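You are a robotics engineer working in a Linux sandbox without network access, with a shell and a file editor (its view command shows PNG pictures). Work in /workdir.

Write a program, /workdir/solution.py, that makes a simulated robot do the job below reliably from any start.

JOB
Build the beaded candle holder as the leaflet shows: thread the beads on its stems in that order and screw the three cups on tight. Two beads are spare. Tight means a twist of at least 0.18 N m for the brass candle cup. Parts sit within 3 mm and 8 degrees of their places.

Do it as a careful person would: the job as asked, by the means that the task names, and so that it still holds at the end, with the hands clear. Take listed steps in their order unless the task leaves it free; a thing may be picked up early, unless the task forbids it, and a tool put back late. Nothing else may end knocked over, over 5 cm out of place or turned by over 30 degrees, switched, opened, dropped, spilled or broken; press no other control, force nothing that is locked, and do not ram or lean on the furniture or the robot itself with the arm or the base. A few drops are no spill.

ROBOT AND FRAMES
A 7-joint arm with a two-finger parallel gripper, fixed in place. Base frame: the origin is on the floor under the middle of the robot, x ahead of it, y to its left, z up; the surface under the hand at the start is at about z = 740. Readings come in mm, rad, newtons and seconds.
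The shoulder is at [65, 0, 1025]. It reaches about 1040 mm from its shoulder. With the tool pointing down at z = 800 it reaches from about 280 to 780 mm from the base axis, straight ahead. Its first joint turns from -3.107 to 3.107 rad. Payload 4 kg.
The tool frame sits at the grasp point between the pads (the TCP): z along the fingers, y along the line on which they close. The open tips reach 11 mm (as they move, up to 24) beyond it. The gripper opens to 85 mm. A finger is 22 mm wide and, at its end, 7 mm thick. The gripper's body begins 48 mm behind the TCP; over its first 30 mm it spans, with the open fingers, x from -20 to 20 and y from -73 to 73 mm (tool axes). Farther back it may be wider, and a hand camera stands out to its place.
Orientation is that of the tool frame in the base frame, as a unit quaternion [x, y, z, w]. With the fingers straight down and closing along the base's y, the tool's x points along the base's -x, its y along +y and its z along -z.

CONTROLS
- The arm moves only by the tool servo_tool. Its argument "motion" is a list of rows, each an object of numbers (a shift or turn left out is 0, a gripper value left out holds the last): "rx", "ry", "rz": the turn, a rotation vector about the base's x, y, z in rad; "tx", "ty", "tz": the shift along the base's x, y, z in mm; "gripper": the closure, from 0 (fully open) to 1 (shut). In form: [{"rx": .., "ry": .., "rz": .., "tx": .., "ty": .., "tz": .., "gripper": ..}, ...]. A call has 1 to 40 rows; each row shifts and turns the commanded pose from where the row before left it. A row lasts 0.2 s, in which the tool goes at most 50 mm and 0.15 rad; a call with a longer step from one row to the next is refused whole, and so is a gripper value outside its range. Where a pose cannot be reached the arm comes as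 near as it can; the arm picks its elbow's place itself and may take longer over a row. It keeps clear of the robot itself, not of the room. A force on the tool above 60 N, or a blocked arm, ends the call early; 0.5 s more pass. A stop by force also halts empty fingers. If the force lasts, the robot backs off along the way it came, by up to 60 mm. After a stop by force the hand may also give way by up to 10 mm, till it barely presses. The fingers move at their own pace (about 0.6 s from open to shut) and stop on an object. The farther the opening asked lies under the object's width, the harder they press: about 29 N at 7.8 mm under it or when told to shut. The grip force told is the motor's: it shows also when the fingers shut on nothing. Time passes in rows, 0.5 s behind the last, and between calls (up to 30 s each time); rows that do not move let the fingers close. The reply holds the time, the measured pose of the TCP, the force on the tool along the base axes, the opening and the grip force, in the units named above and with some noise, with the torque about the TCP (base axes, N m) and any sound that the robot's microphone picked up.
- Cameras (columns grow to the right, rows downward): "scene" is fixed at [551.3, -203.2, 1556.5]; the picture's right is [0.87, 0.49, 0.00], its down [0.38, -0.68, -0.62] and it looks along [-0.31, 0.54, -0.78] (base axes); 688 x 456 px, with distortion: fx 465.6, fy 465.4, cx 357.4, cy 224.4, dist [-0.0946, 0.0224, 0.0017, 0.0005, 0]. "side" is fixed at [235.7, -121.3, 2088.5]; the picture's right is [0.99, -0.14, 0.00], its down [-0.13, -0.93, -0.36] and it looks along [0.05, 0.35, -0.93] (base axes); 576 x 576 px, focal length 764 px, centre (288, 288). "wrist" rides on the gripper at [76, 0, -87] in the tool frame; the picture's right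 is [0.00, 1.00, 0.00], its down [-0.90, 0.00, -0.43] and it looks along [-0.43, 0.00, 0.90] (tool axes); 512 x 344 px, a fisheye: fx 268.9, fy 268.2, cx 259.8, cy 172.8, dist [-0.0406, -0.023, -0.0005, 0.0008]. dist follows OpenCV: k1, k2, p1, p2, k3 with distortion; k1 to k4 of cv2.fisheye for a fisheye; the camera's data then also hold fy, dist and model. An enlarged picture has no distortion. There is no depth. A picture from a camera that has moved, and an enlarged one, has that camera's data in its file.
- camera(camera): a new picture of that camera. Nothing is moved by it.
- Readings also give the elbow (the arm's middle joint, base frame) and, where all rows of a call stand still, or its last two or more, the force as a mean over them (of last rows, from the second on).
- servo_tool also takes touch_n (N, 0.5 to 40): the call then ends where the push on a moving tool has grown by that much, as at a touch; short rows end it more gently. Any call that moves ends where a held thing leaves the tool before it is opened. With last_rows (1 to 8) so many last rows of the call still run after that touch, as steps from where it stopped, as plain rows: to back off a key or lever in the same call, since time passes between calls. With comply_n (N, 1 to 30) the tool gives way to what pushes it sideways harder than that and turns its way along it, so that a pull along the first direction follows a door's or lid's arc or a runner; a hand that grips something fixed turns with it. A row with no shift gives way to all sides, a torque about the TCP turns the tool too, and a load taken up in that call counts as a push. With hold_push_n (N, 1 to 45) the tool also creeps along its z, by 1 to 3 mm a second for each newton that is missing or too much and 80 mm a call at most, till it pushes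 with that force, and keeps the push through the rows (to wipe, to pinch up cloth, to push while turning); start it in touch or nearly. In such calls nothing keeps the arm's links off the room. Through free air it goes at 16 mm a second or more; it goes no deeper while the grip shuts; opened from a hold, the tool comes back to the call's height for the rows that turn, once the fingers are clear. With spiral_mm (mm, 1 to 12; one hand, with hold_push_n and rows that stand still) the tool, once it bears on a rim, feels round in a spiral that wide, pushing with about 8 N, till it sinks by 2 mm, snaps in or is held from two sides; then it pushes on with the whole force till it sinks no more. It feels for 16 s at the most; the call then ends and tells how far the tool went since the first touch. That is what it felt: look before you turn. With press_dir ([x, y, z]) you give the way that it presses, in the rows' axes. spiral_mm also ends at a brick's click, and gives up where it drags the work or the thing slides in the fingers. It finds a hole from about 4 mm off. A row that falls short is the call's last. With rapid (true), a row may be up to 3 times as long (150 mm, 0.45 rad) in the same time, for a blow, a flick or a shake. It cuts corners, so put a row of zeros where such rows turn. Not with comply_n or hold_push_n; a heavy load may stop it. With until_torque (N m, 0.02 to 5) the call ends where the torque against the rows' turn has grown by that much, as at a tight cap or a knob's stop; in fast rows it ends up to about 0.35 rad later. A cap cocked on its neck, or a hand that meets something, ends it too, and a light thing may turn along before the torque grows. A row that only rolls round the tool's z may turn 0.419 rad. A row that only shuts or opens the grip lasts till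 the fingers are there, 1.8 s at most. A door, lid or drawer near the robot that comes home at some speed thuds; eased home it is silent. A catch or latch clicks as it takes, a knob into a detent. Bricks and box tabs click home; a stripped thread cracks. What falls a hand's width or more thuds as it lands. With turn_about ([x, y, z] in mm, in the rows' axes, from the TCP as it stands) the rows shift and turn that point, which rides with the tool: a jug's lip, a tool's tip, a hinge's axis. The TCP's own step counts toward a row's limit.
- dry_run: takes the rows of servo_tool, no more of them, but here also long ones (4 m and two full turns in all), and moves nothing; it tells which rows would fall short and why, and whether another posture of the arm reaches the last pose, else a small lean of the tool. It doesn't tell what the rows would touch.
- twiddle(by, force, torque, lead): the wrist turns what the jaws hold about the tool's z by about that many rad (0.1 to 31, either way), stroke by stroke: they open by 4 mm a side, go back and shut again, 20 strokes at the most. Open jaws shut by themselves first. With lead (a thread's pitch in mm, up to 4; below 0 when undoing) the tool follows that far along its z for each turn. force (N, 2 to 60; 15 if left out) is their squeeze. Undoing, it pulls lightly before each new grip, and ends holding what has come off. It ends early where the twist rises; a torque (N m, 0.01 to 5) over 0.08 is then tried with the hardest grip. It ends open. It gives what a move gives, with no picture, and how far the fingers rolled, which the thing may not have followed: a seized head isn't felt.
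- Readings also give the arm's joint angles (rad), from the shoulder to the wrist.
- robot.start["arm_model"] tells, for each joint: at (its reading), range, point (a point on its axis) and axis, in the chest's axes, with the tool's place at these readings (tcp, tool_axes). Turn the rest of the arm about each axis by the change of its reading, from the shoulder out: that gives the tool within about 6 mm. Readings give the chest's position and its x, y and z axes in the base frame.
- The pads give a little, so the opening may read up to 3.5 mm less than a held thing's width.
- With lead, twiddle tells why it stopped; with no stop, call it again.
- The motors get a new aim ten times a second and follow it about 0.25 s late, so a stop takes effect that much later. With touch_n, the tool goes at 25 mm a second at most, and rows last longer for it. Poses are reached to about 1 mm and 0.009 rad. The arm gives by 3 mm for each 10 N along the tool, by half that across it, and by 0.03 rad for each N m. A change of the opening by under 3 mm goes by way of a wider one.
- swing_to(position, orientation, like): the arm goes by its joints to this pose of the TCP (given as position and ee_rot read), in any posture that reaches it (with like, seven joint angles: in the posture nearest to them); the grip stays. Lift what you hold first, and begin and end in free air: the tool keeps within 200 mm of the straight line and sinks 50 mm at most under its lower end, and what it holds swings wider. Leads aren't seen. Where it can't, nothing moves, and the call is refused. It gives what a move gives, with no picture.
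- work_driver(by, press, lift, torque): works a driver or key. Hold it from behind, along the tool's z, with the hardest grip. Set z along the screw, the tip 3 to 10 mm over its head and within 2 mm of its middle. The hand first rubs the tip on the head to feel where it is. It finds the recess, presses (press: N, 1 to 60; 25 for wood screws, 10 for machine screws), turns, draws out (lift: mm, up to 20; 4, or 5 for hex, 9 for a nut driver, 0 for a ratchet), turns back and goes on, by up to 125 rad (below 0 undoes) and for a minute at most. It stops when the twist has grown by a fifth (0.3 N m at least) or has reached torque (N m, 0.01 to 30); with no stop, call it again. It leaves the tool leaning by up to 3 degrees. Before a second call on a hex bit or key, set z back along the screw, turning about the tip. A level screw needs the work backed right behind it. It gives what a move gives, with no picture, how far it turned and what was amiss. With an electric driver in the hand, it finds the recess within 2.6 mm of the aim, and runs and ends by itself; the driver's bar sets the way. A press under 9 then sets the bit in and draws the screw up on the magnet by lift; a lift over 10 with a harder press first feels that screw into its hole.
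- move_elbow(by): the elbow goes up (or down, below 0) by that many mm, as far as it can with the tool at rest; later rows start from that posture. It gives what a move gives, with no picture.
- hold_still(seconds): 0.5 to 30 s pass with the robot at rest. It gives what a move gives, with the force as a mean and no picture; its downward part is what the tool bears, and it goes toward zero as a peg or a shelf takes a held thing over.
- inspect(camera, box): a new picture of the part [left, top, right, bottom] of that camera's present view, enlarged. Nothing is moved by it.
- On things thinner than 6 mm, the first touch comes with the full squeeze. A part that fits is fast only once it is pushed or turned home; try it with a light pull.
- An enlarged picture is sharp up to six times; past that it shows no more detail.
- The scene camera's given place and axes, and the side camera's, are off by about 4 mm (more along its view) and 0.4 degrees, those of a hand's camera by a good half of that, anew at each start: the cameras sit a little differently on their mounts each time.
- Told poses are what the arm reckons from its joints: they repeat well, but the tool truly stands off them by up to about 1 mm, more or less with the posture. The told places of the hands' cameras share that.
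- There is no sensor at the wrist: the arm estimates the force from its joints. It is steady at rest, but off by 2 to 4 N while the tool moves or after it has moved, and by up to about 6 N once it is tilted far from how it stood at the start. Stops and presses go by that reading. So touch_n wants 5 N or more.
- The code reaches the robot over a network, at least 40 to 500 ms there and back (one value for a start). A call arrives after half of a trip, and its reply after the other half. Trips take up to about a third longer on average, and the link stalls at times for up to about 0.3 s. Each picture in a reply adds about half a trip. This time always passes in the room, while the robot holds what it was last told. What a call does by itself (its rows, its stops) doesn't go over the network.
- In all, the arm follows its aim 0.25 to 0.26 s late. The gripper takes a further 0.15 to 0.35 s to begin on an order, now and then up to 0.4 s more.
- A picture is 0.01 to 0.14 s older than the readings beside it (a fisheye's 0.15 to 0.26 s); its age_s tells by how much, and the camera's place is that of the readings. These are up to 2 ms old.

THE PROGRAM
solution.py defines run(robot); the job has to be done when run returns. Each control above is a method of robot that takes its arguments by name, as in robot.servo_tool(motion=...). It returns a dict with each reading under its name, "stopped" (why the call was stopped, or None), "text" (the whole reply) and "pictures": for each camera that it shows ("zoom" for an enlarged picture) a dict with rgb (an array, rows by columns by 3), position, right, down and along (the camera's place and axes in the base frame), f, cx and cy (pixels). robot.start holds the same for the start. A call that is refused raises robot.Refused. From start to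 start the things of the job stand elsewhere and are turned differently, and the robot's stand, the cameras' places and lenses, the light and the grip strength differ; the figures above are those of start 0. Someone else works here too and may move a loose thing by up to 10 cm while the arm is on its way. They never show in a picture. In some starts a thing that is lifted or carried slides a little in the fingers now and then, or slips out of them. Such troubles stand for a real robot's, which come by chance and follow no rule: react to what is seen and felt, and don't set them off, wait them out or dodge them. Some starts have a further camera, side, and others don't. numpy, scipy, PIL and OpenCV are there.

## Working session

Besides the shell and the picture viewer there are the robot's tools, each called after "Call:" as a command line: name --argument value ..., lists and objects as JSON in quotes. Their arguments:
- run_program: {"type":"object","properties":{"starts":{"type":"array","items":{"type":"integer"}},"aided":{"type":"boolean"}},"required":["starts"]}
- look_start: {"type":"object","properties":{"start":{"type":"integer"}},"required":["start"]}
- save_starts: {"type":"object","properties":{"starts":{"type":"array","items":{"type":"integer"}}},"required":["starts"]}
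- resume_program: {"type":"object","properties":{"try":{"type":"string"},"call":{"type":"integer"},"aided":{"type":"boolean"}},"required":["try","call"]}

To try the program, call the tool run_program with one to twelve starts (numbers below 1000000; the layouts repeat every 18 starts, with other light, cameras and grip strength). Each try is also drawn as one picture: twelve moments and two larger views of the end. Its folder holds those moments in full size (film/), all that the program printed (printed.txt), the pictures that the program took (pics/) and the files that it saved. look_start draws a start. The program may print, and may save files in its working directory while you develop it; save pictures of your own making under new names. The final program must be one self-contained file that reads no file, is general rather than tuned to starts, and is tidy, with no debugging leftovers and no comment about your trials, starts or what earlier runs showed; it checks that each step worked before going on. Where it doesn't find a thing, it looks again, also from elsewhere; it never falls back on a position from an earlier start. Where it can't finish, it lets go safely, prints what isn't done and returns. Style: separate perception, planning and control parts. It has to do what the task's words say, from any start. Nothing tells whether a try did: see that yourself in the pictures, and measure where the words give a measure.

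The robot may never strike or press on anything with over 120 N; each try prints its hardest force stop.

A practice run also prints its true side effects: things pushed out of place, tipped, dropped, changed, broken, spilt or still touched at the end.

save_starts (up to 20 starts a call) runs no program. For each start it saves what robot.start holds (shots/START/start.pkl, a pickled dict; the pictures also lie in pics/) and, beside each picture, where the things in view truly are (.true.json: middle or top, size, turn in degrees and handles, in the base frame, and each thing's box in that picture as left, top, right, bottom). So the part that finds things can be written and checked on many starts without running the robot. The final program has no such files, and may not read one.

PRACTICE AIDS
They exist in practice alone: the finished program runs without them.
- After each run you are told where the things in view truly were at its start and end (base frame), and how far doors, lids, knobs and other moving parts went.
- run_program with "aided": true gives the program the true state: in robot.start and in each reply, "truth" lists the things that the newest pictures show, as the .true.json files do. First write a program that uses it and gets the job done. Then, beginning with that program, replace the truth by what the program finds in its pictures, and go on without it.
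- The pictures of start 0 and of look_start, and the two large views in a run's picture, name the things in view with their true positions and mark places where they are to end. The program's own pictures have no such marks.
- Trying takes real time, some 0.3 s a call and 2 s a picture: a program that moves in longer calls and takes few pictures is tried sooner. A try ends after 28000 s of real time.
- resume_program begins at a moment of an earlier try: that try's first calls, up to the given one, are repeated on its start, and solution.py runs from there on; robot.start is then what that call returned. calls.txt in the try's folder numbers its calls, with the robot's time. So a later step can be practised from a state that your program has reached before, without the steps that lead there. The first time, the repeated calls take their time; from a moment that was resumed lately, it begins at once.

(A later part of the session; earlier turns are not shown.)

```bash
cd /workdir && head -c 29000 src/80_job*
```

```text
# ======================================================================================
# The job
# ======================================================================================

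class Job:
    """Builds the holder part by part, and looks again after anything unexpected."""
    ATTEMPTS = 14
    CLOSE_DETAIL = 5.0
    CATCH_TURN = 2.5 * np.pi
    STUCK_GAP = 9.0
    # The hand's swivel and tilt in degrees, and how far it stands aside.
    CALIBRATION_STANCES = [(0, 0, 0), (-70, 0, 0), (-75, 28, 0), (0, 0, 80), (0, 0, -80), (70, 0, 0), (75, 28, 0),
                           (40, 10, 80), (40, 10, -80), (-40, 10, 80), (-40, 10, -80), (-100, 10, 0), (100, 10, 0)]

    def __init__(self, robot):
        self.arm, self.bench = Arm(robot), Bench()
        self.planner = Planner(self.arm.reach, self.bench, self.arm.mount.p)
        self.held, self.calibrated = None, False
        self.turned, self.tight = [0.0] * 3, set()

    def travel(self, goal, opening=None):
        arm = self.arm
        path = self.planner.route(arm.command, goal, max(arm.opening, opening or 0), self.held)
        if path is None:
            raise Trouble("there is no free way")
        arm.go(*path, opening=opening, rest=1)
        arm.raise_elbow()

    def visit(self, poses):
        """Go to the first of the poses that can be reached. Returns whether there was one."""
        for pose in itertools.islice(poses, 3):
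            with contextlib.suppress(Trouble):
                self.travel(pose)
                return True
            print('   visit failed')
        return False

    def untwist(self):
        """Go up into free air, and swing the arm back into its plain posture there."""
        arm = self.arm
        lookout = self.planner.lookout(arm.reach.bearing(arm.pose.p), 470, 380)
        self.visit([lookout])
        print('   untwist',arm.reply['joint angles'])
        if arm.pose.p[2] > self.bench.level + 300:
            arm.unwind(lookout)

    # ---- Taking stock ----

    def holder_sightings(self):
        """Places of the holder and the leaflet's board as seen from high above, led by the room's camera."""
        arm, planner = self.arm, self.planner
        room = arm.look_at_room()
        leads = [(score, pose) for score, pose in holder_candidates(room, np.zeros(2), 900, 6) if score > 0.4]
        bearings = [arm.reach.bearing(pose.p) for _, pose in leads[:1]]
        bearings += list(arm.reach.bearing(arm.pose.p) + np.radians([0, -35, -70, 35, 70]))
        for bearing, (radius, tilt) in itertools.product(bearings, [(480, 15), (560, 5)]):
            lookout = planner.lookout(bearing, radius, 350, deg(tilt))
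            if not arm.unwound:
                arm.unwind(lookout)
            if not self.visit([lookout]):
                continue
            view, ranking = arm.look(), []
            for score, pose in holder_candidates(view, planner.lookout(bearing, 600, 0).p, 420, 3):
                backing = max((other for other, lead in leads if flat_distance(lead.p, pose.p) < 25), default=0.0)
                if score + backing > 0.55:
                    board, match = find_board([room, view], Pose(np.r_[pose.p[:2], TABLE], pose.R))
                    print('holder %.2f %.2f %.2f'%(score,backing,match),pose.p)
                    ranking.append((score + backing + 2 * match if match > 0.45 else 0.0, pose, board))
            rank, holder, board = max(ranking, key=lambda entry: entry[0], default=(0.0, None, None))
            if rank > 1.7:
                yield holder, board
            room = arm.look_at_room()

    def sight_tip(self, stem, swivel, tilt=0, aside=0):
        """Look at a stem's top from one side. Returns the view and the tip's place in it, or None."""
        arm, guess, capped = self.arm, self.bench.tips[stem], "cup" in self.bench.stacks[stem]
        axes = tool_axes(arm.reach.bearing(guess) + deg(swivel), deg(tilt))
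        pose = Pose(guess + UP * (80 if capped else 55) + aside * axes[:, 1], axes)
        if not (self.planner.is_free(pose, arm.opening) and self.visit([pose])):
            return None
        view = arm.look_closely(guess, 42 if capped else 22)
        fit = fit_capped_tip(view, guess, 14, self.bench.grey) if capped else fit_tip(view, guess, 12)
        print('sight',stem,swivel,tilt,aside,fit.pose.p-guess,'%.2f'%fit.support)
        return (view, fit.pose.p) if fit.support > 0.45 else None

    def true_up_camera(self):
        """Find how the hand camera sits on its mount, from looks at the middle stem's tip from several sides."""
        bench, sightings, found = self.bench, [], None
        for count, stance in enumerate(self.CALIBRATION_STANCES, 1):
            sightings += filter(None, [self.sight_tip(1, *stance)])
            if sightings:
                bench.set_holder(Pose(np.median([seen for _, seen in sightings], axis=0), bench.holder.R))
            found = calibrate(sightings, bench.tips[1][2], 7 if count < len(self.CALIBRATION_STANCES) else 5)
            if found or count >= 6 and not sightings:
                break
        if found:
            self.arm.correction, middle = found
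            print('cal',self.arm.correction.p,np.degrees(Rotation.from_matrix(self.arm.correction.R).as_rotvec()),middle)
            bench.set_holder(Pose(middle, bench.holder.R))
            self.calibrated = True

    def locate_tip(self, stem):
        """A stem's tip as two looks from different sides agree on it, or None."""
        places = []
        for _, seen in filter(None, (self.sight_tip(stem, swivel) for swivel in (0, -50, 50, 100, -100))):
            for other in places:
                if flat_distance(seen, other) < 2:
                    return (seen + other) / 2
            places.append(seen)
        return None

    def measure_stems(self):
        """Measure the holder where it is thought to stand. Returns whether it is there."""
        tips = {}
        for stem in (1, 0, 2):
            if (tip := self.locate_tip(stem)) is not None:
                tips[stem] = tip
        pose = holder_pose(tips)
        if pose:
            print('stems',pose.p-self.bench.holder.p,'%.2f'%np.degrees(azimuth_of(pose.R[:,0])-azimuth_of(self.bench.holder.R[:,0])),list(tips))
            self.bench.set_holder(pose)
        return pose is not None

    def find_holder(self):
        if self.calibrated and self.measure_stems():
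            return
        for holder, self.bench.board in self.holder_sightings():
            self.bench.set_holder(holder)
            if not self.calibrated:
                self.true_up_camera()
            if self.calibrated and self.measure_stems():
                return
        raise Trouble("the holder is not to be seen", final=True)

    def glance(self):
        """Take a wide picture and bring the list of loose parts up to date."""
        top = TopView(self.arm.look(), self.bench, self.held)
        update_parts(self.bench, top)
        self.bench.grey = 0.8 * self.bench.grey + 0.2 * top.grey
        self.bench.note_spots(top.bare_spots())

    def look_at(self, point, distance, swivel=0):
        turns, tilts = (swivel, 0, 60, -60), (10, 0, 22, 35, 48, -12)
        if self.visit(self.planner.views_of(point, distance, turns, tilts, self.arm.opening, self.held)):
            self.glance()

    def survey(self, sweep=0):
        """Look over the whole work area; each further sweep looks from other places."""
        distance, swivel, alongs = [(340, 0, (-390, -130, 130, 390)),
                                    (300, 40, (-480, -240, 0, 240, 480)),
                                    (260, -50, (-500, -300, -100, 100, 300, 500))][sweep % 3]
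        for along, across in [(along, -150) for along in alongs] + [(along, 110) for along in alongs[::-1]]:
            self.look_at(self.bench.holder.to_world([along, across, 0]), distance, swivel)
        print('survey',sorted((p.name,round(p.votes.get(p.name,0),1)) for p in self.bench.parts))

    # ---- Picking and putting down ----

    def choose(self, name, stem):
        """The part of that kind that is easiest to take, with its grasp."""
        for sweep in range(1, 5):
            options = []
            for part in self.bench.parts:
                if part.name == name and part.failures < 3 * sweep and (grasp := self.planner.grasp(part, stem)):
                    doubt = 6 * max(0.0, 0.6 - part.votes[name])
                    options.append((grasp.cost + doubt + 2 * part.failures, len(options), part, grasp))
            if options:
                return min(options)[2:]
            if sweep == 2:
                self.bench.parts.clear()
            if sweep < 4:
                self.survey(sweep)
        raise Trouble(f"no {name} part is in sight and within reach", final=True)

    def approach(self, part, grasp, stem):
        """Hover over a part and measure it. Returns the grasp to take."""
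        arm, bench, name = self.arm, self.bench, part.name
        for _ in range(3):
            self.travel(grasp.hover, grasp.opening)
            self.glance()
            if part not in bench.parts or part.name != name:
                self.look_at(part.pose.p, 280)
                raise Trouble(f"the {name} part is no longer where it was")
            pose = examine_loose(arm.look_closely(part.pose.p, part.kind.ball + 13), part, bench)
            if pose is None:
                raise Trouble(f"the {name} part is not clearly seen")
            part.pose, part.detail = pose, self.CLOSE_DETAIL
            grasp = self.planner.grasp(part, stem, arm.pose)
            if grasp is None:
                raise Trouble(f"the fingers find no room at the {name} part")
            if arm.miss(grasp.hover) < 22:
                break
        self.travel(grasp.hover, grasp.opening)
        return grasp

    def take(self, part, grasp):
        arm = self.arm
        print('   grasp cost %.1f tilt %.0f swivel %.0f'%(grasp.cost,np.degrees(angle_between(grasp.pose.axis,-UP)),np.degrees(arm.reach.facing(grasp.pose)-arm.reach.bearing(grasp.pose.p))))
        if arm.feel_toward(grasp.pose, 5.0):
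            if arm.miss(grasp.pose) > 7:
                arm.go(grasp.hover)
                raise Trouble(f"a finger met something beside the {part.name} part")
            arm.go(arm.pose.shifted(3 * UP))
        arm.grip(0.0)
        print('   grip',arm.opening,arm.reply['grasp_force'],arm.pose.p-grasp.pose.p)
        if abs(arm.opening - grasp.width) > 4:
            arm.grip(grasp.opening)
            arm.go(grasp.hover)
            raise Trouble(f"the fingers missed the {part.name} part")
        self.bench.parts.remove(part)
        inside = upended(part.name, arm.pose.inverse() @ part.pose)
        self.held = Part(part.name, Pose(inside.p * [1, 0, 1], inside.R))
        arm.go(arm.command.shifted(UP * 40), pace=20, rest=1)
        self.measure_held()

    def pick(self, name, stem):
        part, grasp = self.choose(name, stem)
        try:
            self.take(part, self.approach(part, grasp, stem))
        except Trouble:
            part.failures += 1
            raise

    def measure_held(self, view=None, on_stem=False):
        """Bring the held part's pose in the fingers up to date. Returns whether it was clearly seen."""
        arm, held = self.arm, self.held
        self.check_grip()
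        view = view or arm.look_closely(arm.pose.to_world(held.pose.p), held.kind.ball + 7)
        fit = examine_held(view, held, self.bench, on_stem)
        inside = upended(held.name, arm.pose.inverse() @ fit.pose)
        print('   held',inside.p,inside.axis,'moved %.1f %.0fdeg sup %.2f hole %.2f share %.2f'%(np.linalg.norm(inside.p-self.held.pose.p),np.degrees(angle_between(inside.axis,self.held.pose.axis)),fit.support,fit.hole,fit.share))
        seen = fit.support > 0.42 and abs(inside.p[1]) < 4
        if seen:
            held.pose = inside
        return seen

    def holds_part(self):
        """Whether the part is still between the pads. At a stem, fingers that shut further may pinch the stem."""
        arm = self.arm
        lowest = Hand(arm.pose, arm.opening).bottoms().min()
        if any(flat_distance(tip, arm.pose.p) < 30 and lowest < tip[2] + 5 for tip in self.bench.tips):
            return abs(arm.opening - self.held.kind.width) < 4
        return arm.opening > 7

    def check_grip(self):
        if not self.holds_part():
            raise Trouble(f"the {self.held.name} part has slipped out")

    def put_down(self):
        """Stand the held part on a bare spot of the table, so that it can be taken anew."""
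        arm, bench, held = self.arm, self.bench, self.held
        for _ in range(3):
            pose = self.planner.landing(held, arm.pose)
            if pose is None:
                self.survey(held.failures)
                raise Trouble("there is no room to put the part down")
            if arm.miss(pose.shifted(UP * 50)) < 15:
                break
            self.travel(pose.shifted(UP * 50))
            self.glance()
            self.measure_held()
        self.travel(pose.shifted(UP * 50))
        arm.feel_toward(pose.shifted(UP * 6), 5.0) or arm.feel_toward(pose.shifted(UP * -3), 1.5)
        print('   put down',arm.pose.p-pose.p)
        self.check_grip()
        bench.parts.append(Part(held.name, arm.pose @ held.pose, 1.0, {held.name: 1.0}))
        self.let_go(16)
        arm.go(arm.command.shifted(-50 * arm.command.axis), pace=20)

    def let_go(self, spread):
        self.arm.grip(max(self.arm.opening, self.held.kind.width) + spread)
        self.held = None

    # ---- Work at the stems ----

    def line_up(self, stem):
        """Hold the part beside a stem's tip and measure both. Returns the way down, or None if there is none."""
        arm, bench, held = self.arm, self.bench, self.held
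        for _ in range(4):
            plan = self.planner.threading(held, stem)
            if plan is None:
                return None
            self.travel(plan.viewing(arm.mount.p))
            before, tip = held.pose, bench.tips[stem]
            view = arm.look_closely([tip - UP * 8, arm.pose.to_world(held.pose.p)], held.kind.ball + 4)
            if not self.measure_held(view):
                raise Trouble(f"the {held.name} part is not clearly seen in the fingers")
            if angle_between(before.axis, held.pose.axis) < deg(5) and np.linalg.norm(before.p - held.pose.p) < 4:
                fit = fit_tip(view, tip, 5, [(held.kind.shape, arm.pose @ held.pose), *bench.top_part(stem)], slack=1.5)
                print('   tip',fit.pose.p-tip,'sup %.2f share %.2f'%(fit.support,fit.share),'tilt %.0f depth %.0f'%(np.degrees(angle_between(plan.axes[:,2],-UP)),plan.depth))
                if fit.support < (0.37 if flat_distance(fit.pose.p, tip) < 1.2 else 0.45):
                    raise Trouble("the stem's tip is not clearly seen")
                bench.tips[stem] = np.r_[(tip + fit.pose.p)[:2] / 2, tip[2]]
                return Threading(swing(plan.axes @ held.pose.axis, UP) @ plan.axes, held, fit.pose.p, plan.depth)
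        raise Trouble(f"the {held.name} part keeps sliding in the fingers")

    def insert(self, plan):
        """Bring the held part down over the stem, and make sure that the stem is in its hole."""
        arm, held = self.arm, self.held
        entry, enough = min(plan.depth, CUP_LEAD_IN + 2), CUP_LEAD_IN - 1.5 if held.name == "cup" else plan.depth - 2
        arm.go(plan.at(-14), plan.at(-3), pace=15, rest=1)
        for force in (7.0, 11.0, 14.0):
            touched = plan.depth_at(arm.pose) < entry - 1 and arm.feel_toward(plan.at(entry), 2.5, force)
            if not touched and plan.depth > entry:
                arm.feel_toward(plan.at(plan.depth), 5.0, force + 2)
            self.check_grip()
            if not 1.3 < plan.depth_at(arm.pose) < enough:
                break
        self.measure_held(on_stem=True)
        pose = arm.pose @ held.pose
        depth = plan.tip[2] - pose.p[2] + held.kind.shape.height / 2
        print('   inserted depth %.1f of %.1f'%(depth,plan.depth),(pose.p-plan.tip)[:2],'lean %.1f'%np.degrees(angle_between(pose.axis,UP)),arm.reply['wrist_force'])
        askew = angle_between(pose.axis, UP) > deg(16) and depth < held.kind.shape.height
        if depth < 5 or flat_distance(pose.p, plan.tip) > 4.5 or askew:
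            raise Trouble(f"the stem missed the hole of the {held.name} part")

    def catch_thread(self, stem, tip):
        """Give the held cup its first turns, gently. A hand that is off the stem's axis would drag the holder along."""
        arm = self.arm
        if angle_between(arm.pose.axis, -UP) > deg(1.2) or np.hypot(*self.held.pose.p[:2]) > 1.3:
            print('   recentre')
            arm.grip(self.held.kind.width + 12)
            arm.follow([Pose(np.r_[tip[:2], arm.command.p[2]], swing(arm.command.axis, -UP) @ arm.command.R)], rest=1)
        self.turned[stem] = 0.0
        with contextlib.suppress(Trouble):
            for _ in range(3):
                if self.turned[stem] < self.CATCH_TURN - 2:
                    self.turned[stem] += arm.spin(self.CATCH_TURN - self.turned[stem], 0.08)[0]

    def leave_stem(self):
        """Rise straight off a stem that stands between or just under the fingers."""
        arm = self.arm
        for tip, _ in itertools.product(self.bench.tips, range(3)):
            if flat_distance(tip, arm.pose.p) < 40 and arm.pose.p[2] < tip[2] + 60:
                arm.follow([Pose(np.r_[arm.command.p[:2], tip[2] + 66], arm.command.R)], pace=20)

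    def gap_under(self, stem, sides):
        """How far above its seat the last part of a stack sits, or None if it is not to be seen there."""
        arm, bench = self.arm, self.bench
        tip, ball, gaps = bench.tips[stem], KINDS[bench.stacks[stem][-1]].ball, []
        poses = [Pose(tip + UP * 66, tool_axes(arm.reach.bearing(tip) + deg(swivel), deg(tilt)))
                 for swivel, tilt in ((0, 0), (-60, 0), (60, 0), (-110, 10), (110, 10), (25, 15))]
        for pose in sorted(filter(self.planner.is_free, poses), key=arm.miss)[:sides]:
            if self.visit([pose]):
                gap = examine_stack(arm.look_closely([bench.seat(stem).p, tip], ball + 4), stem, bench)
                gaps += [] if gap is None else [gap]
                if gaps and abs(gaps[-1]) < 6:
                    break
        return min(gaps, key=abs, default=None)

    def ease_down(self, name, stem, gap):
        """Take a part that hangs above a stack, and draw it down as far as the hand may go."""
        arm, bench, kind = self.arm, self.bench, KINDS[name]
        inside = Pose(UP * (Hand.tip(kind.width) - 10 + kind.hold), turn([np.pi, 0, 0]))
        plan = self.planner.threading(Part(name, inside), stem)
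        depth = bench.tips[stem][2] - bench.stack_top(stem) - gap
        if plan and depth < plan.depth and self.visit([plan.at(-45)]):
            arm.grip(kind.width + 14)
            if not arm.feel_toward(plan.at(depth), 5.0):
                arm.grip(0.0)
                arm.follow([plan.at(plan.depth)], pace=2.5, rest=1, touch_n=8.0)
                arm.grip(kind.width + 14)
            self.leave_stem()

    def finds_stray(self, name):
        """Whether a part of that kind lies on the table that was not there before."""
        known = list(self.bench.parts)
        self.survey()
        return any(part.name == name and part.votes[name] > 0.5 and part not in known for part in self.bench.parts)

    def settle(self, name, stem, threaded):
        """Whether a part that left the fingers at a stem now rests on its stack. If so, it is noted there."""
        stack, drift = self.bench.stacks[stem], flat_distance(self.arm.pose.p, self.bench.tips[stem])
        stack.append(name)
        self.leave_stem()
        gap = None if threaded and name == "cup" and drift > 2.5 else self.gap_under(stem, 2)
        if gap is None:
            self.find_holder()
            gap = self.gap_under(stem, 4)
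        if gap is not None and gap > self.STUCK_GAP:
            print('   STUCK',gap)
            self.ease_down(stack.pop(), stem, gap)
            stack.append(name)
            if (self.gap_under(stem, 5) or 0.0) > self.STUCK_GAP:
                raise Trouble(f"the {stack.pop()} part hangs high on its stem", final=True)
        print('  settled',name,stem,gap,'t',self.arm.reply['time'])
        if gap is None and (not threaded or self.finds_stray(name)):
            stack.pop()
            return False
        return True

    def recover(self, stem):
        """Get clear after a mishap. Returns whether the held part was lost close to the stem."""
        arm = self.arm
        arm.pause()
        place, lost = arm.pose.p, self.held is not None and not self.holds_part()
        if lost:
            self.let_go(14)
        elif self.held:
            self.held.failures += 1
        self.leave_stem()
        if lost:
            self.look_at(np.r_[place[:2], self.bench.level], 330)
        return lost and flat_distance(place, self.bench.tips[stem]) < 60

    def mount(self, name, stem):
        """Get a part of that kind onto a stem."""
        for _ in range(self.ATTEMPTS):
            threaded = False
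            try:
                if self.arm.is_twisted():
                    self.untwist()
                if self.held is None:
                    self.pick(name, stem)
                stalled = self.held.failures >= 3
                plan = None if stalled else self.line_up(stem)
                if plan is None:
                    self.put_down()
                    if stalled:
                        self.find_holder()
                    continue
                self.insert(plan)
                if name == "cup":
                    self.catch_thread(stem, plan.tip)
                self.let_go(14)
                threaded = True
            except Trouble as trouble:
                print('  TROUBLE',trouble)
                if trouble.final:
                    raise
                if not self.recover(stem):
                    continue
            if self.settle(name, stem, threaded):
                return
        raise Trouble(f"the {name} part does not go on its stem")

    def screw_down(self, stem, may_undo):
        """Run a cup down its thread by the dish and wrench it. Returns the twist that it is left with.

        A cup that binds long before the thread's end sits askew, and is backed off if that is allowed.
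        """
        arm, grasp = self.arm, self.planner.dish_grasp(stem)
        self.travel(grasp.hover, grasp.opening)
        if arm.feel_toward(grasp.pose, 5.0):
            raise Trouble("a finger met the cup")
        for _ in range(3):
            rolled, rose = arm.spin(4 * np.pi, 0.25)
            self.turned[stem] += rolled
            if rose:
                break
        if may_undo and self.turned[stem] < 0.7 * THREAD_TURN:
            self.turned[stem] += arm.spin(-self.turned[stem], 0.7)[0]
            arm.grip(grasp.opening)
            return 0.0
        twist = arm.wrench(TIGHT + 0.12)
        print('   twist %.2f turned %.1f'%(twist,self.turned[stem]))
        return twist

    def tighten(self, stem):
        """Screw a cup tight, and measure the holder afterwards, since the twist may have shifted it."""
        for attempt in range(5):
            with contextlib.suppress(Trouble):
                if self.screw_down(stem, may_undo=attempt < 2) > TIGHT + 0.04:
                    self.tight.add(stem)
            self.leave_stem()
            self.find_holder()
            if stem in self.tight:
                return

    # ---- The whole ----

    def build(self):
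        self.find_holder()
        self.survey()
        for step, stem in itertools.product(STEPS, (0, 2, 1)):
            if step[stem]:
                print('==',step[stem],stem,'call',self.arm.robot.n)
                self.mount(step[stem], stem)
            if step[stem] == "cup":
                self.tighten(stem)

    def withdraw(self):
        """Put down what is still held, and take the hand well clear of the work."""
        arm = self.arm
        for _ in range(4):
            self.leave_stem()
            if self.held and arm.opening > 7:
                with contextlib.suppress(Trouble):
                    self.put_down()
        bearing = arm.reach.bearing(arm.pose.p)
        self.visit(self.planner.lookout(bearing, radius, 320) for radius in (430, 480, 530))

    def left_to_do(self):
        lines = []
        for stem, side in enumerate(("left", "middle", "right")):
            missing = [step[stem] for step in STEPS if step[stem]][len(self.bench.stacks[stem]):]
            if missing:
                lines.append(f"the {side} stem lacks: {', '.join(missing)}")
            elif stem not in self.tight:
                lines.append(f"the {side} cup is not known to be tight")
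        return lines


def run(robot):
    job = Job(robot)
    try:
        job.build()
    except Trouble as trouble:
        print(f"Cannot go on: {trouble}.")
    job.withdraw()
    left = job.left_to_do()
    print(f"Not done: {'; '.join(left)}." if left else "The candle holder is built and its cups are tight.")
```

```bash
cd /workdir && cat exp3.py exp.py devrec.py dev.py t32.py t30.py ed.py; ls runs | tail -30
```

```text
def run(robot):
    j,robot=devjob(robot)
    try:
        j.find_holder(); j.survey(); a=j.arm; b=j.bench
        rng=np.random.default_rng(int(robot.start['pictures']['scene']['position'][0]*100)%9973)
        name='cup'
        j.pick(name,1)
        for k in range(2):
            if len([p for p in b.parts if p.name==name])<2: j.survey(k+1)
        others=[p.pose.p for p in b.parts if p.name==name]; print('others',others)
        real=j.planner.grasp
        j.planner.grasp=lambda part,*r: None if any(flat_distance(part.pose.p,o)<15 for o in others) else real(part,*r)
        drops=[0]; realins=j.insert
        def insert(plan):
            if drops[0]>=4 or a.reply['time']>750: raise Trouble('END',final=True)
            drops[0]+=1; print('== READY, drop',drops[0],'t',a.reply['time'],'call',robot.n)
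            goal=a.command.shifted(b.holder.R@np.array([rng.uniform(-60,60),rng.uniform(-110,-10),rng.uniform(5,25)]))
            j.visit([goal]); a.grip(60); a.grip(0); raise Trouble('dropped')
        j.insert=insert
        j.ATTEMPTS=40; j.settle=lambda *r: False
        j.mount(name,1)
    except Trouble as t: print('STOP',t,'t',j.arm.reply['time'])
    except Exception: traceback.print_exc(file=sys.stdout)
    robot.tag='end'; j.arm.look_at_room()
    robot.save()
def run(robot):
    j,robot=devjob(robot)
    try:
        try:
            if STATE:
                done=[0,0,0]
                for step,stem in itertools.product(STEPS,(0,2,1)):
                    if not step[stem]: continue
                    done[stem]+=1
                    if done[stem]>len(j.bench.stacks[stem]):
                        print('==',step[stem],stem,'call',robot.n); j.mount(step[stem],stem)
                    if step[stem]=='cup' and stem not in j.tight: j.tighten(stem)
            else: j.build()
        except Trouble as t: print('CANNOT GO ON',t)
        j.withdraw(); print('LEFT',j.left_to_do(),'parts',[(p.name,p.pose.p) for p in j.bench.parts])
        if j.bench.holder is not None:
            robot.tag='end'; v=j.arm.look_at_room(); uv=v.project(j.bench.holder.p+UP*90).astype(int)
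            robot.inspect(camera='scene',box=[int(x) for x in np.clip([uv[0]-90,uv[1]-75,uv[0]+90,uv[1]+75],0,[688,456,688,456])])
    except Exception: traceback.print_exc(file=sys.stdout)
    robot.save()

import sys, pickle, time, base64, zlib, traceback
STATE=None
class Rec:
    def __init__(s,robot):
        s._r=robot; s.start=robot.start; s.Refused=robot.Refused; s.log=[]; s.last=robot.start; s.tag=''; s.n=0; s.state=lambda:None; s.states={}
    def __getattr__(s,k):
        f=getattr(s._r,k)
        def g(**a):
            s.states[s.n]=s.state()
            s.n+=1
            r=f(**a)
            if 'position' in r: s.last=r
            if r.get('stopped') or r.get('heard') or k=='twiddle': print(f'   [{s.n} {k} t={r["time"]}]',r.get('stopped'),'|',r.get('heard'),'|',r['position'],r['wrist_force'],r['opening'],r.get('fingers rolled',''))
            for c,p in r.get('pictures',{}).items():
                p=dict(p); p['rgb']=cv2.imencode('.jpg',np.ascontiguousarray(p['rgb'][...,::-1]),[1,95,cv2.IMWRITE_JPEG_SAMPLING_FACTOR,cv2.IMWRITE_JPEG_SAMPLING_FACTOR_444])[1].ravel()
                s.log.append(dict(pic=p,cam=c,tag=s.tag,n=s.n,truth=r.get('truth'),state=s.state(),reply={k:v for k,v in s.last.items() if k not in('pictures','truth','arm_model','text')}))
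            return r
        return g
    def save(s):
        start={k:v for k,v in s.start.items() if k!='truth'}; start['pictures']={'wrist':start['pictures']['wrist']}
        s.states['start']=start; s.states[s.n]=s.state()
        pickle.dump(s.log,open('log.pkl','wb')); pickle.dump(s.states,open('states.pkl','wb')); sys.stdout.flush()
def dump(job):
    b=job.bench; P=lambda p:p and (p.p,p.R)
    return dict(level=b.level,holder=P(b.holder),board=P(b.board),tips=list(b.tips),stacks=[list(x) for x in b.stacks],parts=[(p.name,P(p.pose),p.detail) for p in b.parts],cor=P(job.arm.correction),held=job.held and (job.held.name,P(job.held.pose)),grey=b.grey,spots=np.array(list(b.spots.values()),np.float32),tight=set(job.tight))
def devjob(robot):
    sys.stdout=open('log.txt','w',buffering=1); robot=Rec(robot); np.set_printoptions(precision=2,suppress=True,linewidth=200,floatmode='fixed')
    if STATE: robot.start,st=pickle.loads(zlib.decompress(base64.b64decode(STATE)))
    j=Job(robot); robot.state=lambda:dump(j)
    if STATE:
        b=j.bench; b.holder=Pose(*st['holder']); b.board=Pose(*st['board']); b.tips=list(st['tips']); b.stacks=tuple(st['stacks'])
        b.parts=[Part(n,Pose(*p),d,{n:1.}) for n,p,d in st['parts']]; j.arm.correction=Pose(*st['cor']); j.arm.unwound=j.calibrated=True
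        b.grey=st.get('grey',GREY); b.spots={tuple(p[:2]//30):p.astype(float) for p in st.get('spots',[])}; j.tight=st.get('tight',set())
        j.held=st['held'] and Part(st['held'][0],Pose(*st['held'][1]))
        j.arm.note(robot.hold_still(seconds=.5),steady=False)
    return j,robot
import glob,pickle,json,time,sys
def load(*names):
    g={'__name__':'__main__'}
    src=''.join(open(f).read() for f in sorted(glob.glob('/workdir/src/*.py')) if not names or any(n in f for n in names))
    import __main__; exec(compile(src,'sol','exec'),__main__.__dict__)
import numpy as np, cv2
np.set_printoptions(precision=2,suppress=True,linewidth=200)
def draw(view,shape,pose,im=None,col=(0,255,0),covers=()):
    import __main__ as M
    if im is None: im=np.ascontiguousarray(view.rgb[...,::-1])
    o=M.Outline(view,shape,pose,covers)
    for u in o.uv: cv2.circle(im,(int(round(u[0]*8)),int(round(u[1]*8))),8,col,-1,cv2.LINE_AA,3)
    return im
def loadlog(run):
    L=pickle.load(open(run+'/log.pkl','rb'))
    return L
def viewof(l,state=None):
    import __main__ as M
    p=dict(l['pic']); 
    if p['rgb'].ndim==1: p['rgb']=np.ascontiguousarray(cv2.imdecode(p['rgb'],1)[...,::-1])
    st=state or l['state']; r=l['reply']
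    if l['cam'] in('scene','side'): return M.View(p)
    return M.View(p,M.Pose(*st['cor']),M.Hand(toolof(l),r['opening']))
def toolof(l):
    import __main__ as M
    r=l['reply']; return M.Pose(np.array(r['position']),M.Rotation.from_quat(r['ee_rot']).as_matrix())
def benchof(st):
    import __main__ as M
    b=M.Bench(); b.level=st['level']; b.holder=M.Pose(*st['holder']); b.board=M.Pose(*st['board']); b.tips=list(st['tips']); b.stacks=tuple(list(x) for x in st['stacks'])
    b.parts=[M.Part(n,M.Pose(*p),d) for n,p,d in st['parts']]; return b
def truthof(i):
    t=json.load(open(f'/workdir/shots/{i%18}/pics/000_scene.true.json'))
    return t if isinstance(t,list) else t['things']
def jobof(run,n):
    import __main__ as M
    S=pickle.load(open(run+'/states.pkl','rb')); st=S[n]; start=S['start']
    class R: pass
    r=R(); r.start=start; j=M.Job(r); b=benchof(st); b.spots={tuple(p[:2]//30):p.astype(float) for p in st['spots']}; b.grey=st['grey']
    j.bench=b; j.planner.bench=b; j.arm.correction=M.Pose(*st['cor']); j.held=st['held'] and M.Part(st['held'][0],M.Pose(*st['held'][1]))
    l=[l for l in loadlog(run) if l['n']<=n][-1]; j.arm.pose=j.arm.command=toolof(l); j.arm.opening=l['reply']['opening']
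    return j,l
from dev import *; load()
run=sys.argv[1]; lo,hi=int(sys.argv[2]),int(sys.argv[3])
for i,l in enumerate(loadlog(run)):
    if not(lo<=l['n']<=hi) or l['cam']!='zoom': continue
    v=viewof(l); st=l['state']; b=benchof(st); b.grey=st['grey']
    cups=[p for p in b.parts if p.name=='cup']
    if not cups or st['held']: continue
    t=time.time(); p=examine_loose(v,cups[0],b); print(i,l['n'],p and (p.p,p.axis),'%.1fs'%(time.time()-t))
from dev import *; load()
from mont import mont
run=sys.argv[1]; lo,hi=int(sys.argv[2]),int(sys.argv[3]); ims=[]
for i,l in enumerate(loadlog(run)):
    if not(lo<=l['n']<=hi) or l['cam']!='zoom': continue
    v=viewof(l); st=l['state']; b=benchof(st); b.grey=st['grey']
    cups=[p for p in b.parts if p.name=='cup']
    if not cups or st['held']: continue
    im=np.ascontiguousarray(v.rgb[...,::-1]); p=cups[0]
    print(i,l['n'],p.pose.p,p.pose.axis)
    draw(v,p.kind.shape,p.pose,im)
    cv2.putText(im,f'{i}',(4,20),0,.7,(255,0,255),2); ims.append(im)
mont(ims[:8],'v/a.png',4,400)
def edit(p,*pairs):
    s=open(p).read()
    for a,b in pairs:
        if isinstance(a,tuple):
            i=s.index(a[0]); k=s.index(a[1],i) if a[1] else len(s); s=s[:i]+b+s[k:]
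        else:
            assert s.count(a)==1,(p,a,s.count(a)); s=s.replace(a,b)
    open(p,'w').write(s)
036_start83
036_start86
036_start87
037_start104
038_start104
039_start104
040_start104
041_start104
042_start104
043_start104
044_start86
045_start108
045_start109
045_start110
045_start111
045_start112
045_start113
045_start114
045_start115
045_start116
045_start117
046_start116
047_start18
047_start19
047_start20
047_start21
047_start22
047_start23
047_start24
047_start25
```

```bash
cd /workdir && for s in 19 22 24 25; do echo "=== $s"; grep -v "^sight\|agreeing\|elbow" runs/047_start$s/log.txt | sed -n '4,60p' | cut -c1-150; done
```

```text
=== 19
survey [('black', np.float64(0.5)), ('blue', np.float64(0.8)), ('blue', np.float64(0.9)), ('blue', np.float64(1.1)), ('cup', np.float64(1.1)), ('cup',
   loose cup [260.81 359.18 760.09] tilt 0 sup 0.76 hole 0.00 share 1.00 height 1.0
   grasp cost 0.0 tilt 0 swivel 0
   grip 27.3 37.9 [ 0.16 -0.47  0.34]
   held [ 0.44  0.36 23.38] [-0.00 -0.01 -1.00] moved 0.6 1deg sup 0.72 hole 0.00 share 0.74
others [array([149.24, 368.87, 760.50]), array([496.21,  27.16, 760.50])]
   held [ 0.26  0.61 23.44] [ 0.01 -0.01 -1.00] moved 0.3 0deg sup 0.72 hole 0.00 share 0.74
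   tip [-0.27 -0.01  0.00] sup 0.66 share 1.00 tilt 1 depth 10
== READY, drop 1 t 95.8 call 56
  TROUBLE dropped
   loose cup [252.82 383.25 760.10] tilt 0 sup 0.74 hole 0.00 share 1.00 height 1.0
   grasp cost 0.0 tilt 0 swivel 0
   grip 27.5 37.3 [-0.29  0.20 -0.06]
   held [ 0.04  0.47 23.14] [ 0.01  0.00 -1.00] moved 0.6 0deg sup 0.73 hole 0.00 share 0.74
   held [-0.26  0.03 23.22] [ 0.02 -0.01 -1.00] moved 0.5 0deg sup 0.71 hole 0.00 share 0.79
   tip [-0.42  0.42  0.00] sup 0.66 share 1.00 tilt 1 depth 10
== READY, drop 2 t 121.5 call 73
   [75 servo_tool t=125.2] None | thud | [286.5, 395.8, 961.2] [-1.8, -1.5, 1.1] 60.8 
  TROUBLE dropped
survey [('black', np.float64(1.0)), ('blue', np.float64(2.1)), ('blue', np.float64(2.3)), ('blue', np.float64(3.4)), ('cup', np.float64(0.6)), ('cup',
   loose cup [147.82 366.44 760.26] tilt 0 sup 0.80 hole 0.00 share 1.00 height 1.2
  TROUBLE the fingers find no room at the cup part
   loose cup [192.43 344.47 760.65] tilt 112 sup 0.62 hole 0.00 share 1.00 height 0.1
   loose cup [192.88 344.05 759.61] tilt 112 sup 0.64 hole 0.00 share 1.00 height -0.9
   grasp cost 37.5 tilt 0 swivel 80
   grip 27.3 37.8 [ 0.02  0.35 -0.80]
   held [-15.85  -0.43   5.75] [0.93 0.01 0.36] moved 1.4 1deg sup 0.79 hole 0.00 share 0.40
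   held [-15.04   0.25   4.70] [0.93 0.01 0.37] moved 1.5 0deg sup 0.79 hole 0.00 share 0.45
   [121 servo_tool t=201.7] stopped in row 9: the force on the tool changed by as much as was asked; the commanded pose now lies on the row's line, as
   put down [0.21 0.25 0.06]
   loose cup [532.20 381.34 759.69] tilt 112 sup 0.70 hole 0.00 share 1.00 height -0.8
   grasp cost 32.0 tilt 0 swivel -0
   grip 27.3 37.6 [ 0.06  0.13 -0.20]
   held [-16.26   0.14   5.17] [0.93 0.01 0.37] moved 0.5 1deg sup 0.78 hole 0.00 share 0.41
   [134 servo_tool t=222.5] stopped in row 8: the force on the tool changed by as much as was asked; the commanded pose now lies on the row's line, as
   put down [-0.01  0.28 -0.46]
   loose cup [532.25 380.82 759.48] tilt 112 sup 0.70 hole 0.00 share 1.00 height -1.0
   grasp cost 32.0 tilt 0 swivel -0
   grip 26.7 37.4 [-0.58 -0.45 -0.41]
   held [-16.11   0.37   4.92] [0.93 0.00 0.38] moved 1.2 0deg sup 0.77 hole 0.00 share 0.40
   [147 servo_tool t=243.8] stopped in row 8: the force on the tool changed by as much as was asked; the commanded pose now lies on the row's line, as
   put down [ 0.06 -0.21 -0.35]
   loose cup [532.52 380.34 759.91] tilt 112 sup 0.71 hole 0.00 share 1.00 height -0.6
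   grasp cost 32.1 tilt 0 swivel 1
   grip 26.7 37.6 [0.44 0.08 0.30]
   held [-16.45   0.42   5.35] [0.93 0.01 0.38] moved 0.5 1deg sup 0.78 hole 0.00 share 0.40
   [160 servo_tool t=264.7] stopped in row 9: the force on the tool changed by as much as was asked; the commanded pose now lies on the row's line, as
   put down [ 0.12  0.74 -0.19]
   loose cup [533.57 379.81 759.96] tilt 112 sup 0.70 hole 0.00 share 1.00 height -0.6
   grasp cost 32.3 tilt 0 swivel 3
   grip 27.5 37.7 [-0.06  0.26 -0.27]
   held [-15.96   0.13   5.24] [0.93 0.01 0.38] moved 0.5 0deg sup 0.74 hole 0.00 share 0.43
   [173 servo_tool t=286.3] stopped in row 9: the force on the tool changed by as much as was asked; the commanded pose now lies on the row's line, as
   put down [ 0.32  0.47 -0.47]
   loose cup [533.72 379.33 760.11] tilt 112 sup 0.70 hole 0.00 share 1.00 height -0.5
   grasp cost 32.2 tilt 0 swivel 2
   grip 28.1 37.7 [-0.10 -0.14 -0.67]
=== 22
survey [('black', np.float64(0.3)), ('blue', np.float64(0.7)), ('blue', np.float64(1.0)), ('blue', np.float64(1.2)), ('cup', np.float64(1.2)), ('cup',
   loose cup [342.17 424.68 759.60] tilt 0 sup 0.77 hole 0.00 share 1.00 height 0.5
   grasp cost 0.0 tilt 0 swivel 0
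   grip 28.0 24.6 [ 0.66 -0.32 -1.26]
   held [-0.31 -0.09 22.15] [ 0.01 -0.00 -1.00] moved 0.2 0deg sup 0.77 hole 0.00 share 0.76
others [array([164.12, 599.50, 760.50]), array([257.47, 509.82, 760.50])]
   held [-0.43 -0.33 22.46] [ 0.01  0.00 -1.00] moved 0.4 0deg sup 0.74 hole 0.00 share 0.74
   tip [-0.76  0.53  0.00] sup 0.71 share 1.00 tilt 1 depth 10
== READY, drop 1 t 83.4 call 56
   [58 servo_tool t=86.9] None | thud | [418.4, 403.9, 976.0] [1.2, 1.1, 0.0] 59.9 
  TROUBLE dropped
   loose cup [418.57 418.47 760.39] tilt 53 sup 0.67 hole 0.00 share 1.00 height -0.4
   grasp cost 23.2 tilt 0 swivel -134
   grip 28.0 25.0 [-0.74  0.36  0.50]
   held [13.62  0.52 25.26] [-0.80 -0.01 -0.60] moved 0.8 6deg sup 0.70 hole 0.00 share 0.94
   held [13.21 -0.07 25.04] [-0.80 -0.01 -0.60] moved 0.7 0deg sup 0.69 hole 0.00 share 0.95
   put down [-0.02  0.07 -0.14]
   loose cup [472.33 349.48 759.86] tilt 0 sup 0.80 hole 0.00 share 1.00 height 0.8
   grasp cost 1.0 tilt 0 swivel -0
   grip 28.0 24.8 [-0.22 -0.02  0.04]
   held [ 0.36 -0.15 23.82] [ 0.01  0.00 -1.00] moved 0.4 1deg sup 0.78 hole 0.00 share 0.79
   held [ 0.20  0.02 23.74] [ 0.01  0.00 -1.00] moved 0.2 0deg sup 0.75 hole 0.00 share 0.80
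   tip [ 0.26 -0.36  0.00] sup 0.71 share 1.00 tilt 0 depth 10
== READY, drop 2 t 142.2 call 90
   [92 servo_tool t=145.2] None | thud | [445.3, 459.1, 963.8] [1.5, -0.2, 1.0] 59.9 
  TROUBLE dropped
   loose cup [446.37 459.03 786.00] tilt 0 sup 0.90 hole 0.00 share 1.00 height 7.0
   grasp cost 8.6 tilt 15 swivel -0
   grip 27.2 24.6 [0.38 0.57 2.44]
   held [-1.93  0.10 22.31] [ 0.26 -0.00 -0.97] moved 6.5 0deg sup 0.81 hole 0.00 share 0.74
   held [-2.07  0.07 21.92] [ 0.26 -0.00 -0.97] moved 0.4 0deg sup 0.81 hole 0.00 share 0.75
   [111 servo_tool t=173.6] stopped in row 8: the force on the tool changed by as much as was asked; the commanded pose now lies on the row's line, as
   put down [-0.05  0.57  0.39]
   loose cup [625.67 112.02 759.60] tilt 0 sup 0.79 hole 0.00 share 1.00 height 0.6
   grasp cost 0.0 tilt 0 swivel -0
   grip 27.2 24.8 [-0.09  0.04  0.14]
   held [-0.46 -0.08 23.83] [ 0.01 -0.00 -1.00] moved 0.6 1deg sup 0.78 hole 0.00 share 0.71
   held [-0.30 -0.04 23.98] [ 0.01 -0.00 -1.00] moved 0.2 0deg sup 0.79 hole 0.00 share 0.71
   tip [-0.28  0.22  0.00] sup 0.63 share 1.00 tilt 1 depth 10
== READY, drop 3 t 189.2 call 123
   [125 servo_tool t=192.2] None | thud | [398.7, 500.0, 975.5] [0.4, -0.5, 0.9] 60.5 
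  TROUBLE dropped
   loose cup [394.99 498.47 767.26] tilt 165 sup 0.47 hole 0.00 share 1.00 height 5.2
   loose cup [397.75 498.99 785.60] tilt 0 sup 0.73 hole 0.00 share 1.00 height 6.5
   loose cup [398.19 496.29 766.28] tilt 166 sup 0.43 hole 0.00 share 1.00 height 4.3
   grasp cost 38.1 tilt 48 swivel -0
   [143 servo_tool t=226.0] stopped in row 12: the force on the tool changed by as much as was asked; the commanded pose now lies on the row's line, a
   grip 0.0 20.0 [-2.11 -3.38  6.19]
  TROUBLE the fingers missed the cup part
   untwist [0.717, 0.412, -0.438, 1.138, 0.175, 1.623, -0.133]
   loose cup [408.45 522.50 786.05] tilt 0 sup 0.78 hole 0.00 share 1.00 height 7.0
   loose cup [408.48 522.81 786.28] tilt 0 sup 0.87 hole 0.00 share 1.00 height 7.2
  TROUBLE the fingers find no room at the cup part
   untwist [1.271, 0.386, 0.454, 1.164, -0.169, 1.62, 0.14]
survey [('black', np.float64(1.2)), ('blue', np.float64(1.6)), ('blue', np.float64(3.7)), ('blue', np.float64(5.6)), ('cup', np.float64(2.8)), ('cup',
survey [('black', np.float64(1.1)), ('blue', np.float64(0.8)), ('blue', 1.0), ('blue', np.float64(1.4)), ('cup', np.float64(0.5)), ('cup', np.float64(
survey [('black', np.float64(1.5)), ('blue', np.float64(1.8)), ('blue', np.float64(1.9)), ('blue', np.float64(2.5)), ('cup', np.float64(1.0)), ('cup',
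=== 24
survey [('black', np.float64(0.6)), ('blue', 0.5), ('blue', np.float64(0.8)), ('blue', np.float64(1.0)), ('cup', np.float64(1.1)), ('cup', np.float64(
   loose cup [395.44 484.87 760.10] tilt 0 sup 0.81 hole 0.00 share 1.00 height 1.0
   grasp cost 0.0 tilt 0 swivel 0
   grip 27.6 33.8 [-0.15  0.47  0.14]
   held [-0.14  0.30 23.21] [ 0.01  0.01 -1.00] moved 0.5 0deg sup 0.81 hole 0.00 share 0.76
survey [('black', np.float64(0.9)), ('blue', np.float64(1.1)), ('blue', np.float64(1.3)), ('blue', np.float64(2.0)), ('cup', np.float64(1.1)), ('cup',
others [array([408.66, 207.30, 760.50]), array([439.70, 281.02, 760.50])]
   held [-0.81  0.01 24.17] [ 0.04 -0.00 -1.00] moved 1.2 2deg sup 0.77 hole 0.00 share 0.72
   tip [ 0.07  0.27 -0.00] sup 0.76 share 1.00 tilt 0 depth 10
== READY, drop 1 t 119.0 call 76
   [78 servo_tool t=121.7] None | thud | [532.4, 149.6, 971.8] [-1.6, 2.0, 1.4] 60.5 
  TROUBLE dropped
survey [('black', np.float64(1.3)), ('blue', np.float64(1.4)), ('blue', np.float64(2.0)), ('blue', np.float64(2.1)), ('cup', np.float64(2.5)), ('cup',
survey [('black', np.float64(0.4)), ('blue', np.float64(0.9)), ('blue', 1.2), ('blue', np.float64(1.4)), ('cup', np.float64(0.9)), ('cup', np.float64(
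   loose cup [503.68 149.38 761.39] tilt 52 sup 0.76 hole 0.00 share 1.00 height 0.6
   loose cup [504.12 148.50 760.67] tilt 53 sup 0.80 hole 0.00 share 1.00 height -0.1
   grasp cost 10.5 tilt 30 swivel -20
   grip 26.8 33.4 [ 0.57 -0.91 -0.75]
   held [ 6.27  0.24 25.07] [-0.39  0.00 -0.92] moved 0.5 0deg sup 0.83 hole 0.00 share 0.75
   held [ 6.59  0.46 24.97] [-0.39  0.00 -0.92] moved 0.4 0deg sup 0.81 hole 0.00 share 0.77
   [147 servo_tool t=232.4] stopped in row 7: the force on the tool changed by as much as was asked; the commanded pose now lies on the row's line, as
   put down [ 0.23 -0.27  0.02]
   loose cup [407.80 393.85 759.77] tilt 0 sup 0.81 hole 0.00 share 1.00 height 0.7
   grasp cost 0.0 tilt 0 swivel -0
   grip 27.2 33.8 [-0.07 -0.18 -0.16]
   held [ 0.14  0.35 23.24] [-0.00  0.00 -1.00] moved 0.4 0deg sup 0.82 hole 0.00 share 0.75
   held [ 0.08  0.30 23.42] [ 0.00  0.00 -1.00] moved 0.2 0deg sup 0.74 hole 0.00 share 0.75
   tip [-0.21  0.19  0.00] sup 0.72 share 1.00 tilt 0 depth 10
== READY, drop 2 t 248.1 call 159
   [161 servo_tool t=251.2] None | thud | [530.3, 201.9, 976.9] [-1.5, 1.0, -0.2] 60.5 
  TROUBLE dropped
   loose cup [527.52 198.02 760.16] tilt 166 sup 0.41 hole 0.00 share 1.00 height -1.7
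  TROUBLE the cup part is not clearly seen
   loose cup [527.31 198.43 759.59] tilt 166 sup 0.38 hole 0.00 share 1.00 height -2.4
  TROUBLE the cup part is not clearly seen
   loose cup [528.77 202.80 761.12] tilt 172 sup 0.50 hole 0.00 share 1.00 height 0.3
   loose cup [534.23 201.25 766.06] tilt 164 sup 0.42 hole 0.00 share 1.00 height 3.8
   grasp cost 38.1 tilt 48 swivel -46
   [183 servo_tool t=283.3] stopped in row 12: the force on the tool changed by as much as was asked; the commanded pose now lies on the row's line, a
   grip 27.2 33.7 [-3.66  2.08  6.78]
   held [-25.98  -3.18  37.35] [-0.70 -0.17  0.69] moved 8.3 7deg sup 0.44 hole 0.00 share 0.62
   held [-20.93  -0.76  37.33] [-0.45 -0.21  0.86] moved 5.6 18deg sup 0.41 hole 0.00 share 0.59
   put down [ 0.42  0.13 -3.11]
   loose cup [669.42 -26.34 761.72] tilt 52 sup 0.76 hole 0.00 share 1.00 height 0.9
   loose cup [669.76 -26.10 762.21] tilt 52 sup 0.78 hole 0.00 share 1.00 height 1.4
   grasp cost 8.3 tilt 0 swivel 1
   grip 27.2 33.8 [ 0.18 -0.19  0.25]
   held [-12.52   0.30  19.74] [ 0.79 -0.00 -0.61] moved 1.4 0deg sup 0.82 hole 0.00 share 0.68
   held [-13.30   0.15  20.19] [ 0.79 -0.00 -0.61] moved 0.9 0deg sup 0.87 hole 0.00 share 0.67
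   [212 servo_tool t=326.4] stopped in row 8: the force on the tool changed by as much as was asked; the commanded pose now lies on the row's line, as
   put down [0.10 0.19 0.35]
   untwist [-0.328, 0.412, -0.396, 1.133, 0.152, 1.628, -0.119]
   loose cup [654.82 -51.92 760.06] tilt 0 sup 0.79 hole 0.00 share 1.00 height 1.0
   grasp cost 0.0 tilt 0 swivel -0
   grip 27.2 33.7 [ 0.68 -0.13 -0.26]
   held [-0.54  0.39 22.95] [ 0.01  0.00 -1.00] moved 0.5 0deg sup 0.81 hole 0.00 share 0.73
   held [-0.51  0.27 23.28] [ 0.01  0.00 -1.00] moved 0.4 0deg sup 0.79 hole 0.00 share 0.75
=== 25
survey [('black', np.float64(0.6)), ('blue', np.float64(0.8)), ('blue', np.float64(0.9)), ('blue', np.float64(1.5)), ('cup', 0.6), ('cup', np.float64(
   loose cup [299.93 474.78 759.67] tilt 0 sup 0.77 hole 0.00 share 1.00 height 0.6
   grasp cost 0.1 tilt 0 swivel 0
   grip 27.7 34.7 [-0.40  0.11 -0.26]
   held [ 0.22  0.69 23.09] [ 0.02  0.00 -1.00] moved 0.7 1deg sup 0.80 hole 0.00 share 0.73
others [array([170.97, 502.19, 760.50]), array([432.63, 276.54, 760.50])]
   held [-0.03  0.46 23.49] [ 0.02 -0.00 -1.00] moved 0.5 0deg sup 0.77 hole 0.00 share 0.75
   tip [-0.55 -0.03  0.00] sup 0.73 share 1.00 tilt 1 depth 10
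== READY, drop 1 t 90.0 call 56
   [58 servo_tool t=93.1] None | thud | [383.4, 473.3, 969.7] [1.7, -0.6, -0.9] 60.8 
  TROUBLE dropped
   loose cup [385.18 473.28 759.78] tilt 0 sup 0.75 hole 0.00 share 1.00 height 0.7
   grasp cost 5.8 tilt 0 swivel -30
   grip 27.7 34.7 [ 0.45  0.26 -0.56]
   held [-0.28  0.57 23.00] [ 0.00  0.00 -1.00] moved 0.6 1deg sup 0.81 hole 0.00 share 0.73
   held [-0.65  0.69 23.12] [ 0.01  0.00 -1.00] moved 0.4 0deg sup 0.77 hole 0.00 share 0.73
   tip [-0.00  0.03 -0.00] sup 0.71 share 1.00 tilt 0 depth 10
== READY, drop 2 t 114.8 call 73
   [75 servo_tool t=118.1] None | thud | [359.3, 541.0, 961.2] [-1.1, -1.5, -0.8] 60.8 
  TROUBLE dropped
   loose cup [359.99 536.42 760.11] tilt 167 sup 0.40 hole 0.00 share 1.00 height -1.7
  TROUBLE the cup part is not clearly seen
   loose cup [359.61 540.68 785.71] tilt 0 sup 0.89 hole 0.00 share 1.00 height 6.7
   grasp cost 10.2 tilt 15 swivel -15
   grip 28.1 34.8 [0.51 0.86 2.94]
   held [-1.89  0.69 23.10] [ 0.26 -0.00 -0.97] moved 6.5 0deg sup 0.77 hole 0.00 share 0.75
   held [-1.90  0.55 22.97] [ 0.26 -0.00 -0.96] moved 0.2 0deg sup 0.77 hole 0.00 share 0.76
   [98 servo_tool t=151.1] stopped in row 9: the force on the tool changed by as much as was asked; the commanded pose now lies on the row's line, as 
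   put down [ 0.11  0.00 -0.07]
   loose cup [261.35 507.63 759.76] tilt 0 sup 0.78 hole 0.00 share 1.00 height 0.7
   grasp cost 0.0 tilt 0 swivel 0
   grip 28.1 35.0 [-0.01  0.09 -0.26]
   held [-0.17  0.38 23.13] [ 0.01  0.00 -1.00] moved 0.4 0deg sup 0.77 hole 0.00 share 0.76
   held [-0.28  0.41 23.31] [ 0.01  0.00 -1.00] moved 0.2 0deg sup 0.77 hole 0.00 share 0.76
   tip [-0.29  0.23  0.00] sup 0.71 share 1.00 tilt 0 depth 10
== READY, drop 3 t 167.3 call 110
   [112 servo_tool t=170.6] None | thud | [330.9, 477.2, 975.0] [0.2, -0.2, -0.4] 60.1 
  TROUBLE dropped
   loose cup [356.76 503.13 760.58] tilt 110 sup 0.64 hole 0.00 share 1.00 height 0.2
  TROUBLE the fingers find no room at the cup part
survey [('black', np.float64(2.2)), ('blue', np.float64(2.2)), ('blue', np.float64(3.1)), ('blue', np.float64(4.7)), ('cup', np.float64(1.2)), ('cup',
survey [('black', np.float64(0.2)), ('blue', np.float64(0.9)), ('blue', np.float64(1.0)), ('blue', np.float64(1.1)), ('cup', 0.8), ('cup', np.float64(
   loose cup [356.80 503.03 760.39] tilt 110 sup 0.66 hole 0.00 share 1.00 height -0.0
  TROUBLE the fingers find no room at the cup part
survey [('black', np.float64(0.9)), ('blue', np.float64(1.7)), ('blue', np.float64(1.9)), ('blue', np.float64(1.9)), ('cup', 1.9), ('cup', np.float64(
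survey [('black', np.float64(0.2)), ('blue', np.float64(0.9)), ('blue', np.float64(1.0)), ('blue', np.float64(1.4)), ('cup', 0.8), ('cup', np.float64(
   loose cup [357.00 503.06 760.68] tilt 110 sup 0.67 hole 0.00 share 1.00 height 0.3
  TROUBLE the fingers find no room at the cup part
survey [('black', np.float64(1.0)), ('blue', np.float64(1.8)), ('blue', np.float64(1.8)), ('blue', np.float64(2.3)), ('cup', 1.9), ('cup', np.float64(
survey [('black', np.float64(0.2)), ('blue', np.float64(0.9)), ('blue', np.float64(1.0)), ('blue', np.float64(1.1)), ('cup', 0.8), ('cup', np.float64(
   loose cup [356.71 502.92 760.63] tilt 110 sup 0.64 hole 0.00 share 1.00 height 0.2
  TROUBLE the fingers find no room at the cup part
survey [('black', np.float64(0.9)), ('blue', np.float64(1.7)), ('blue', np.float64(1.9)), ('blue', np.float64(2.0)), ('cup', 1.9), ('cup', np.float64(
survey [('black', np.float64(0.2)), ('blue', np.float64(0.9)), ('blue', np.float64(1.0)), ('blue', np.float64(1.5)), ('cup', 0.8), ('cup', np.float64(
   loose cup [356.54 503.15 760.65] tilt 110 sup 0.65 hole 0.00 share 1.00 height 0.3
  TROUBLE the fingers find no room at the cup part
survey [('black', np.float64(0.9)), ('blue', np.float64(1.7)), ('blue', np.float64(1.9)), ('blue', np.float64(2.3)), ('cup', 1.9), ('cup', np.float64(
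```

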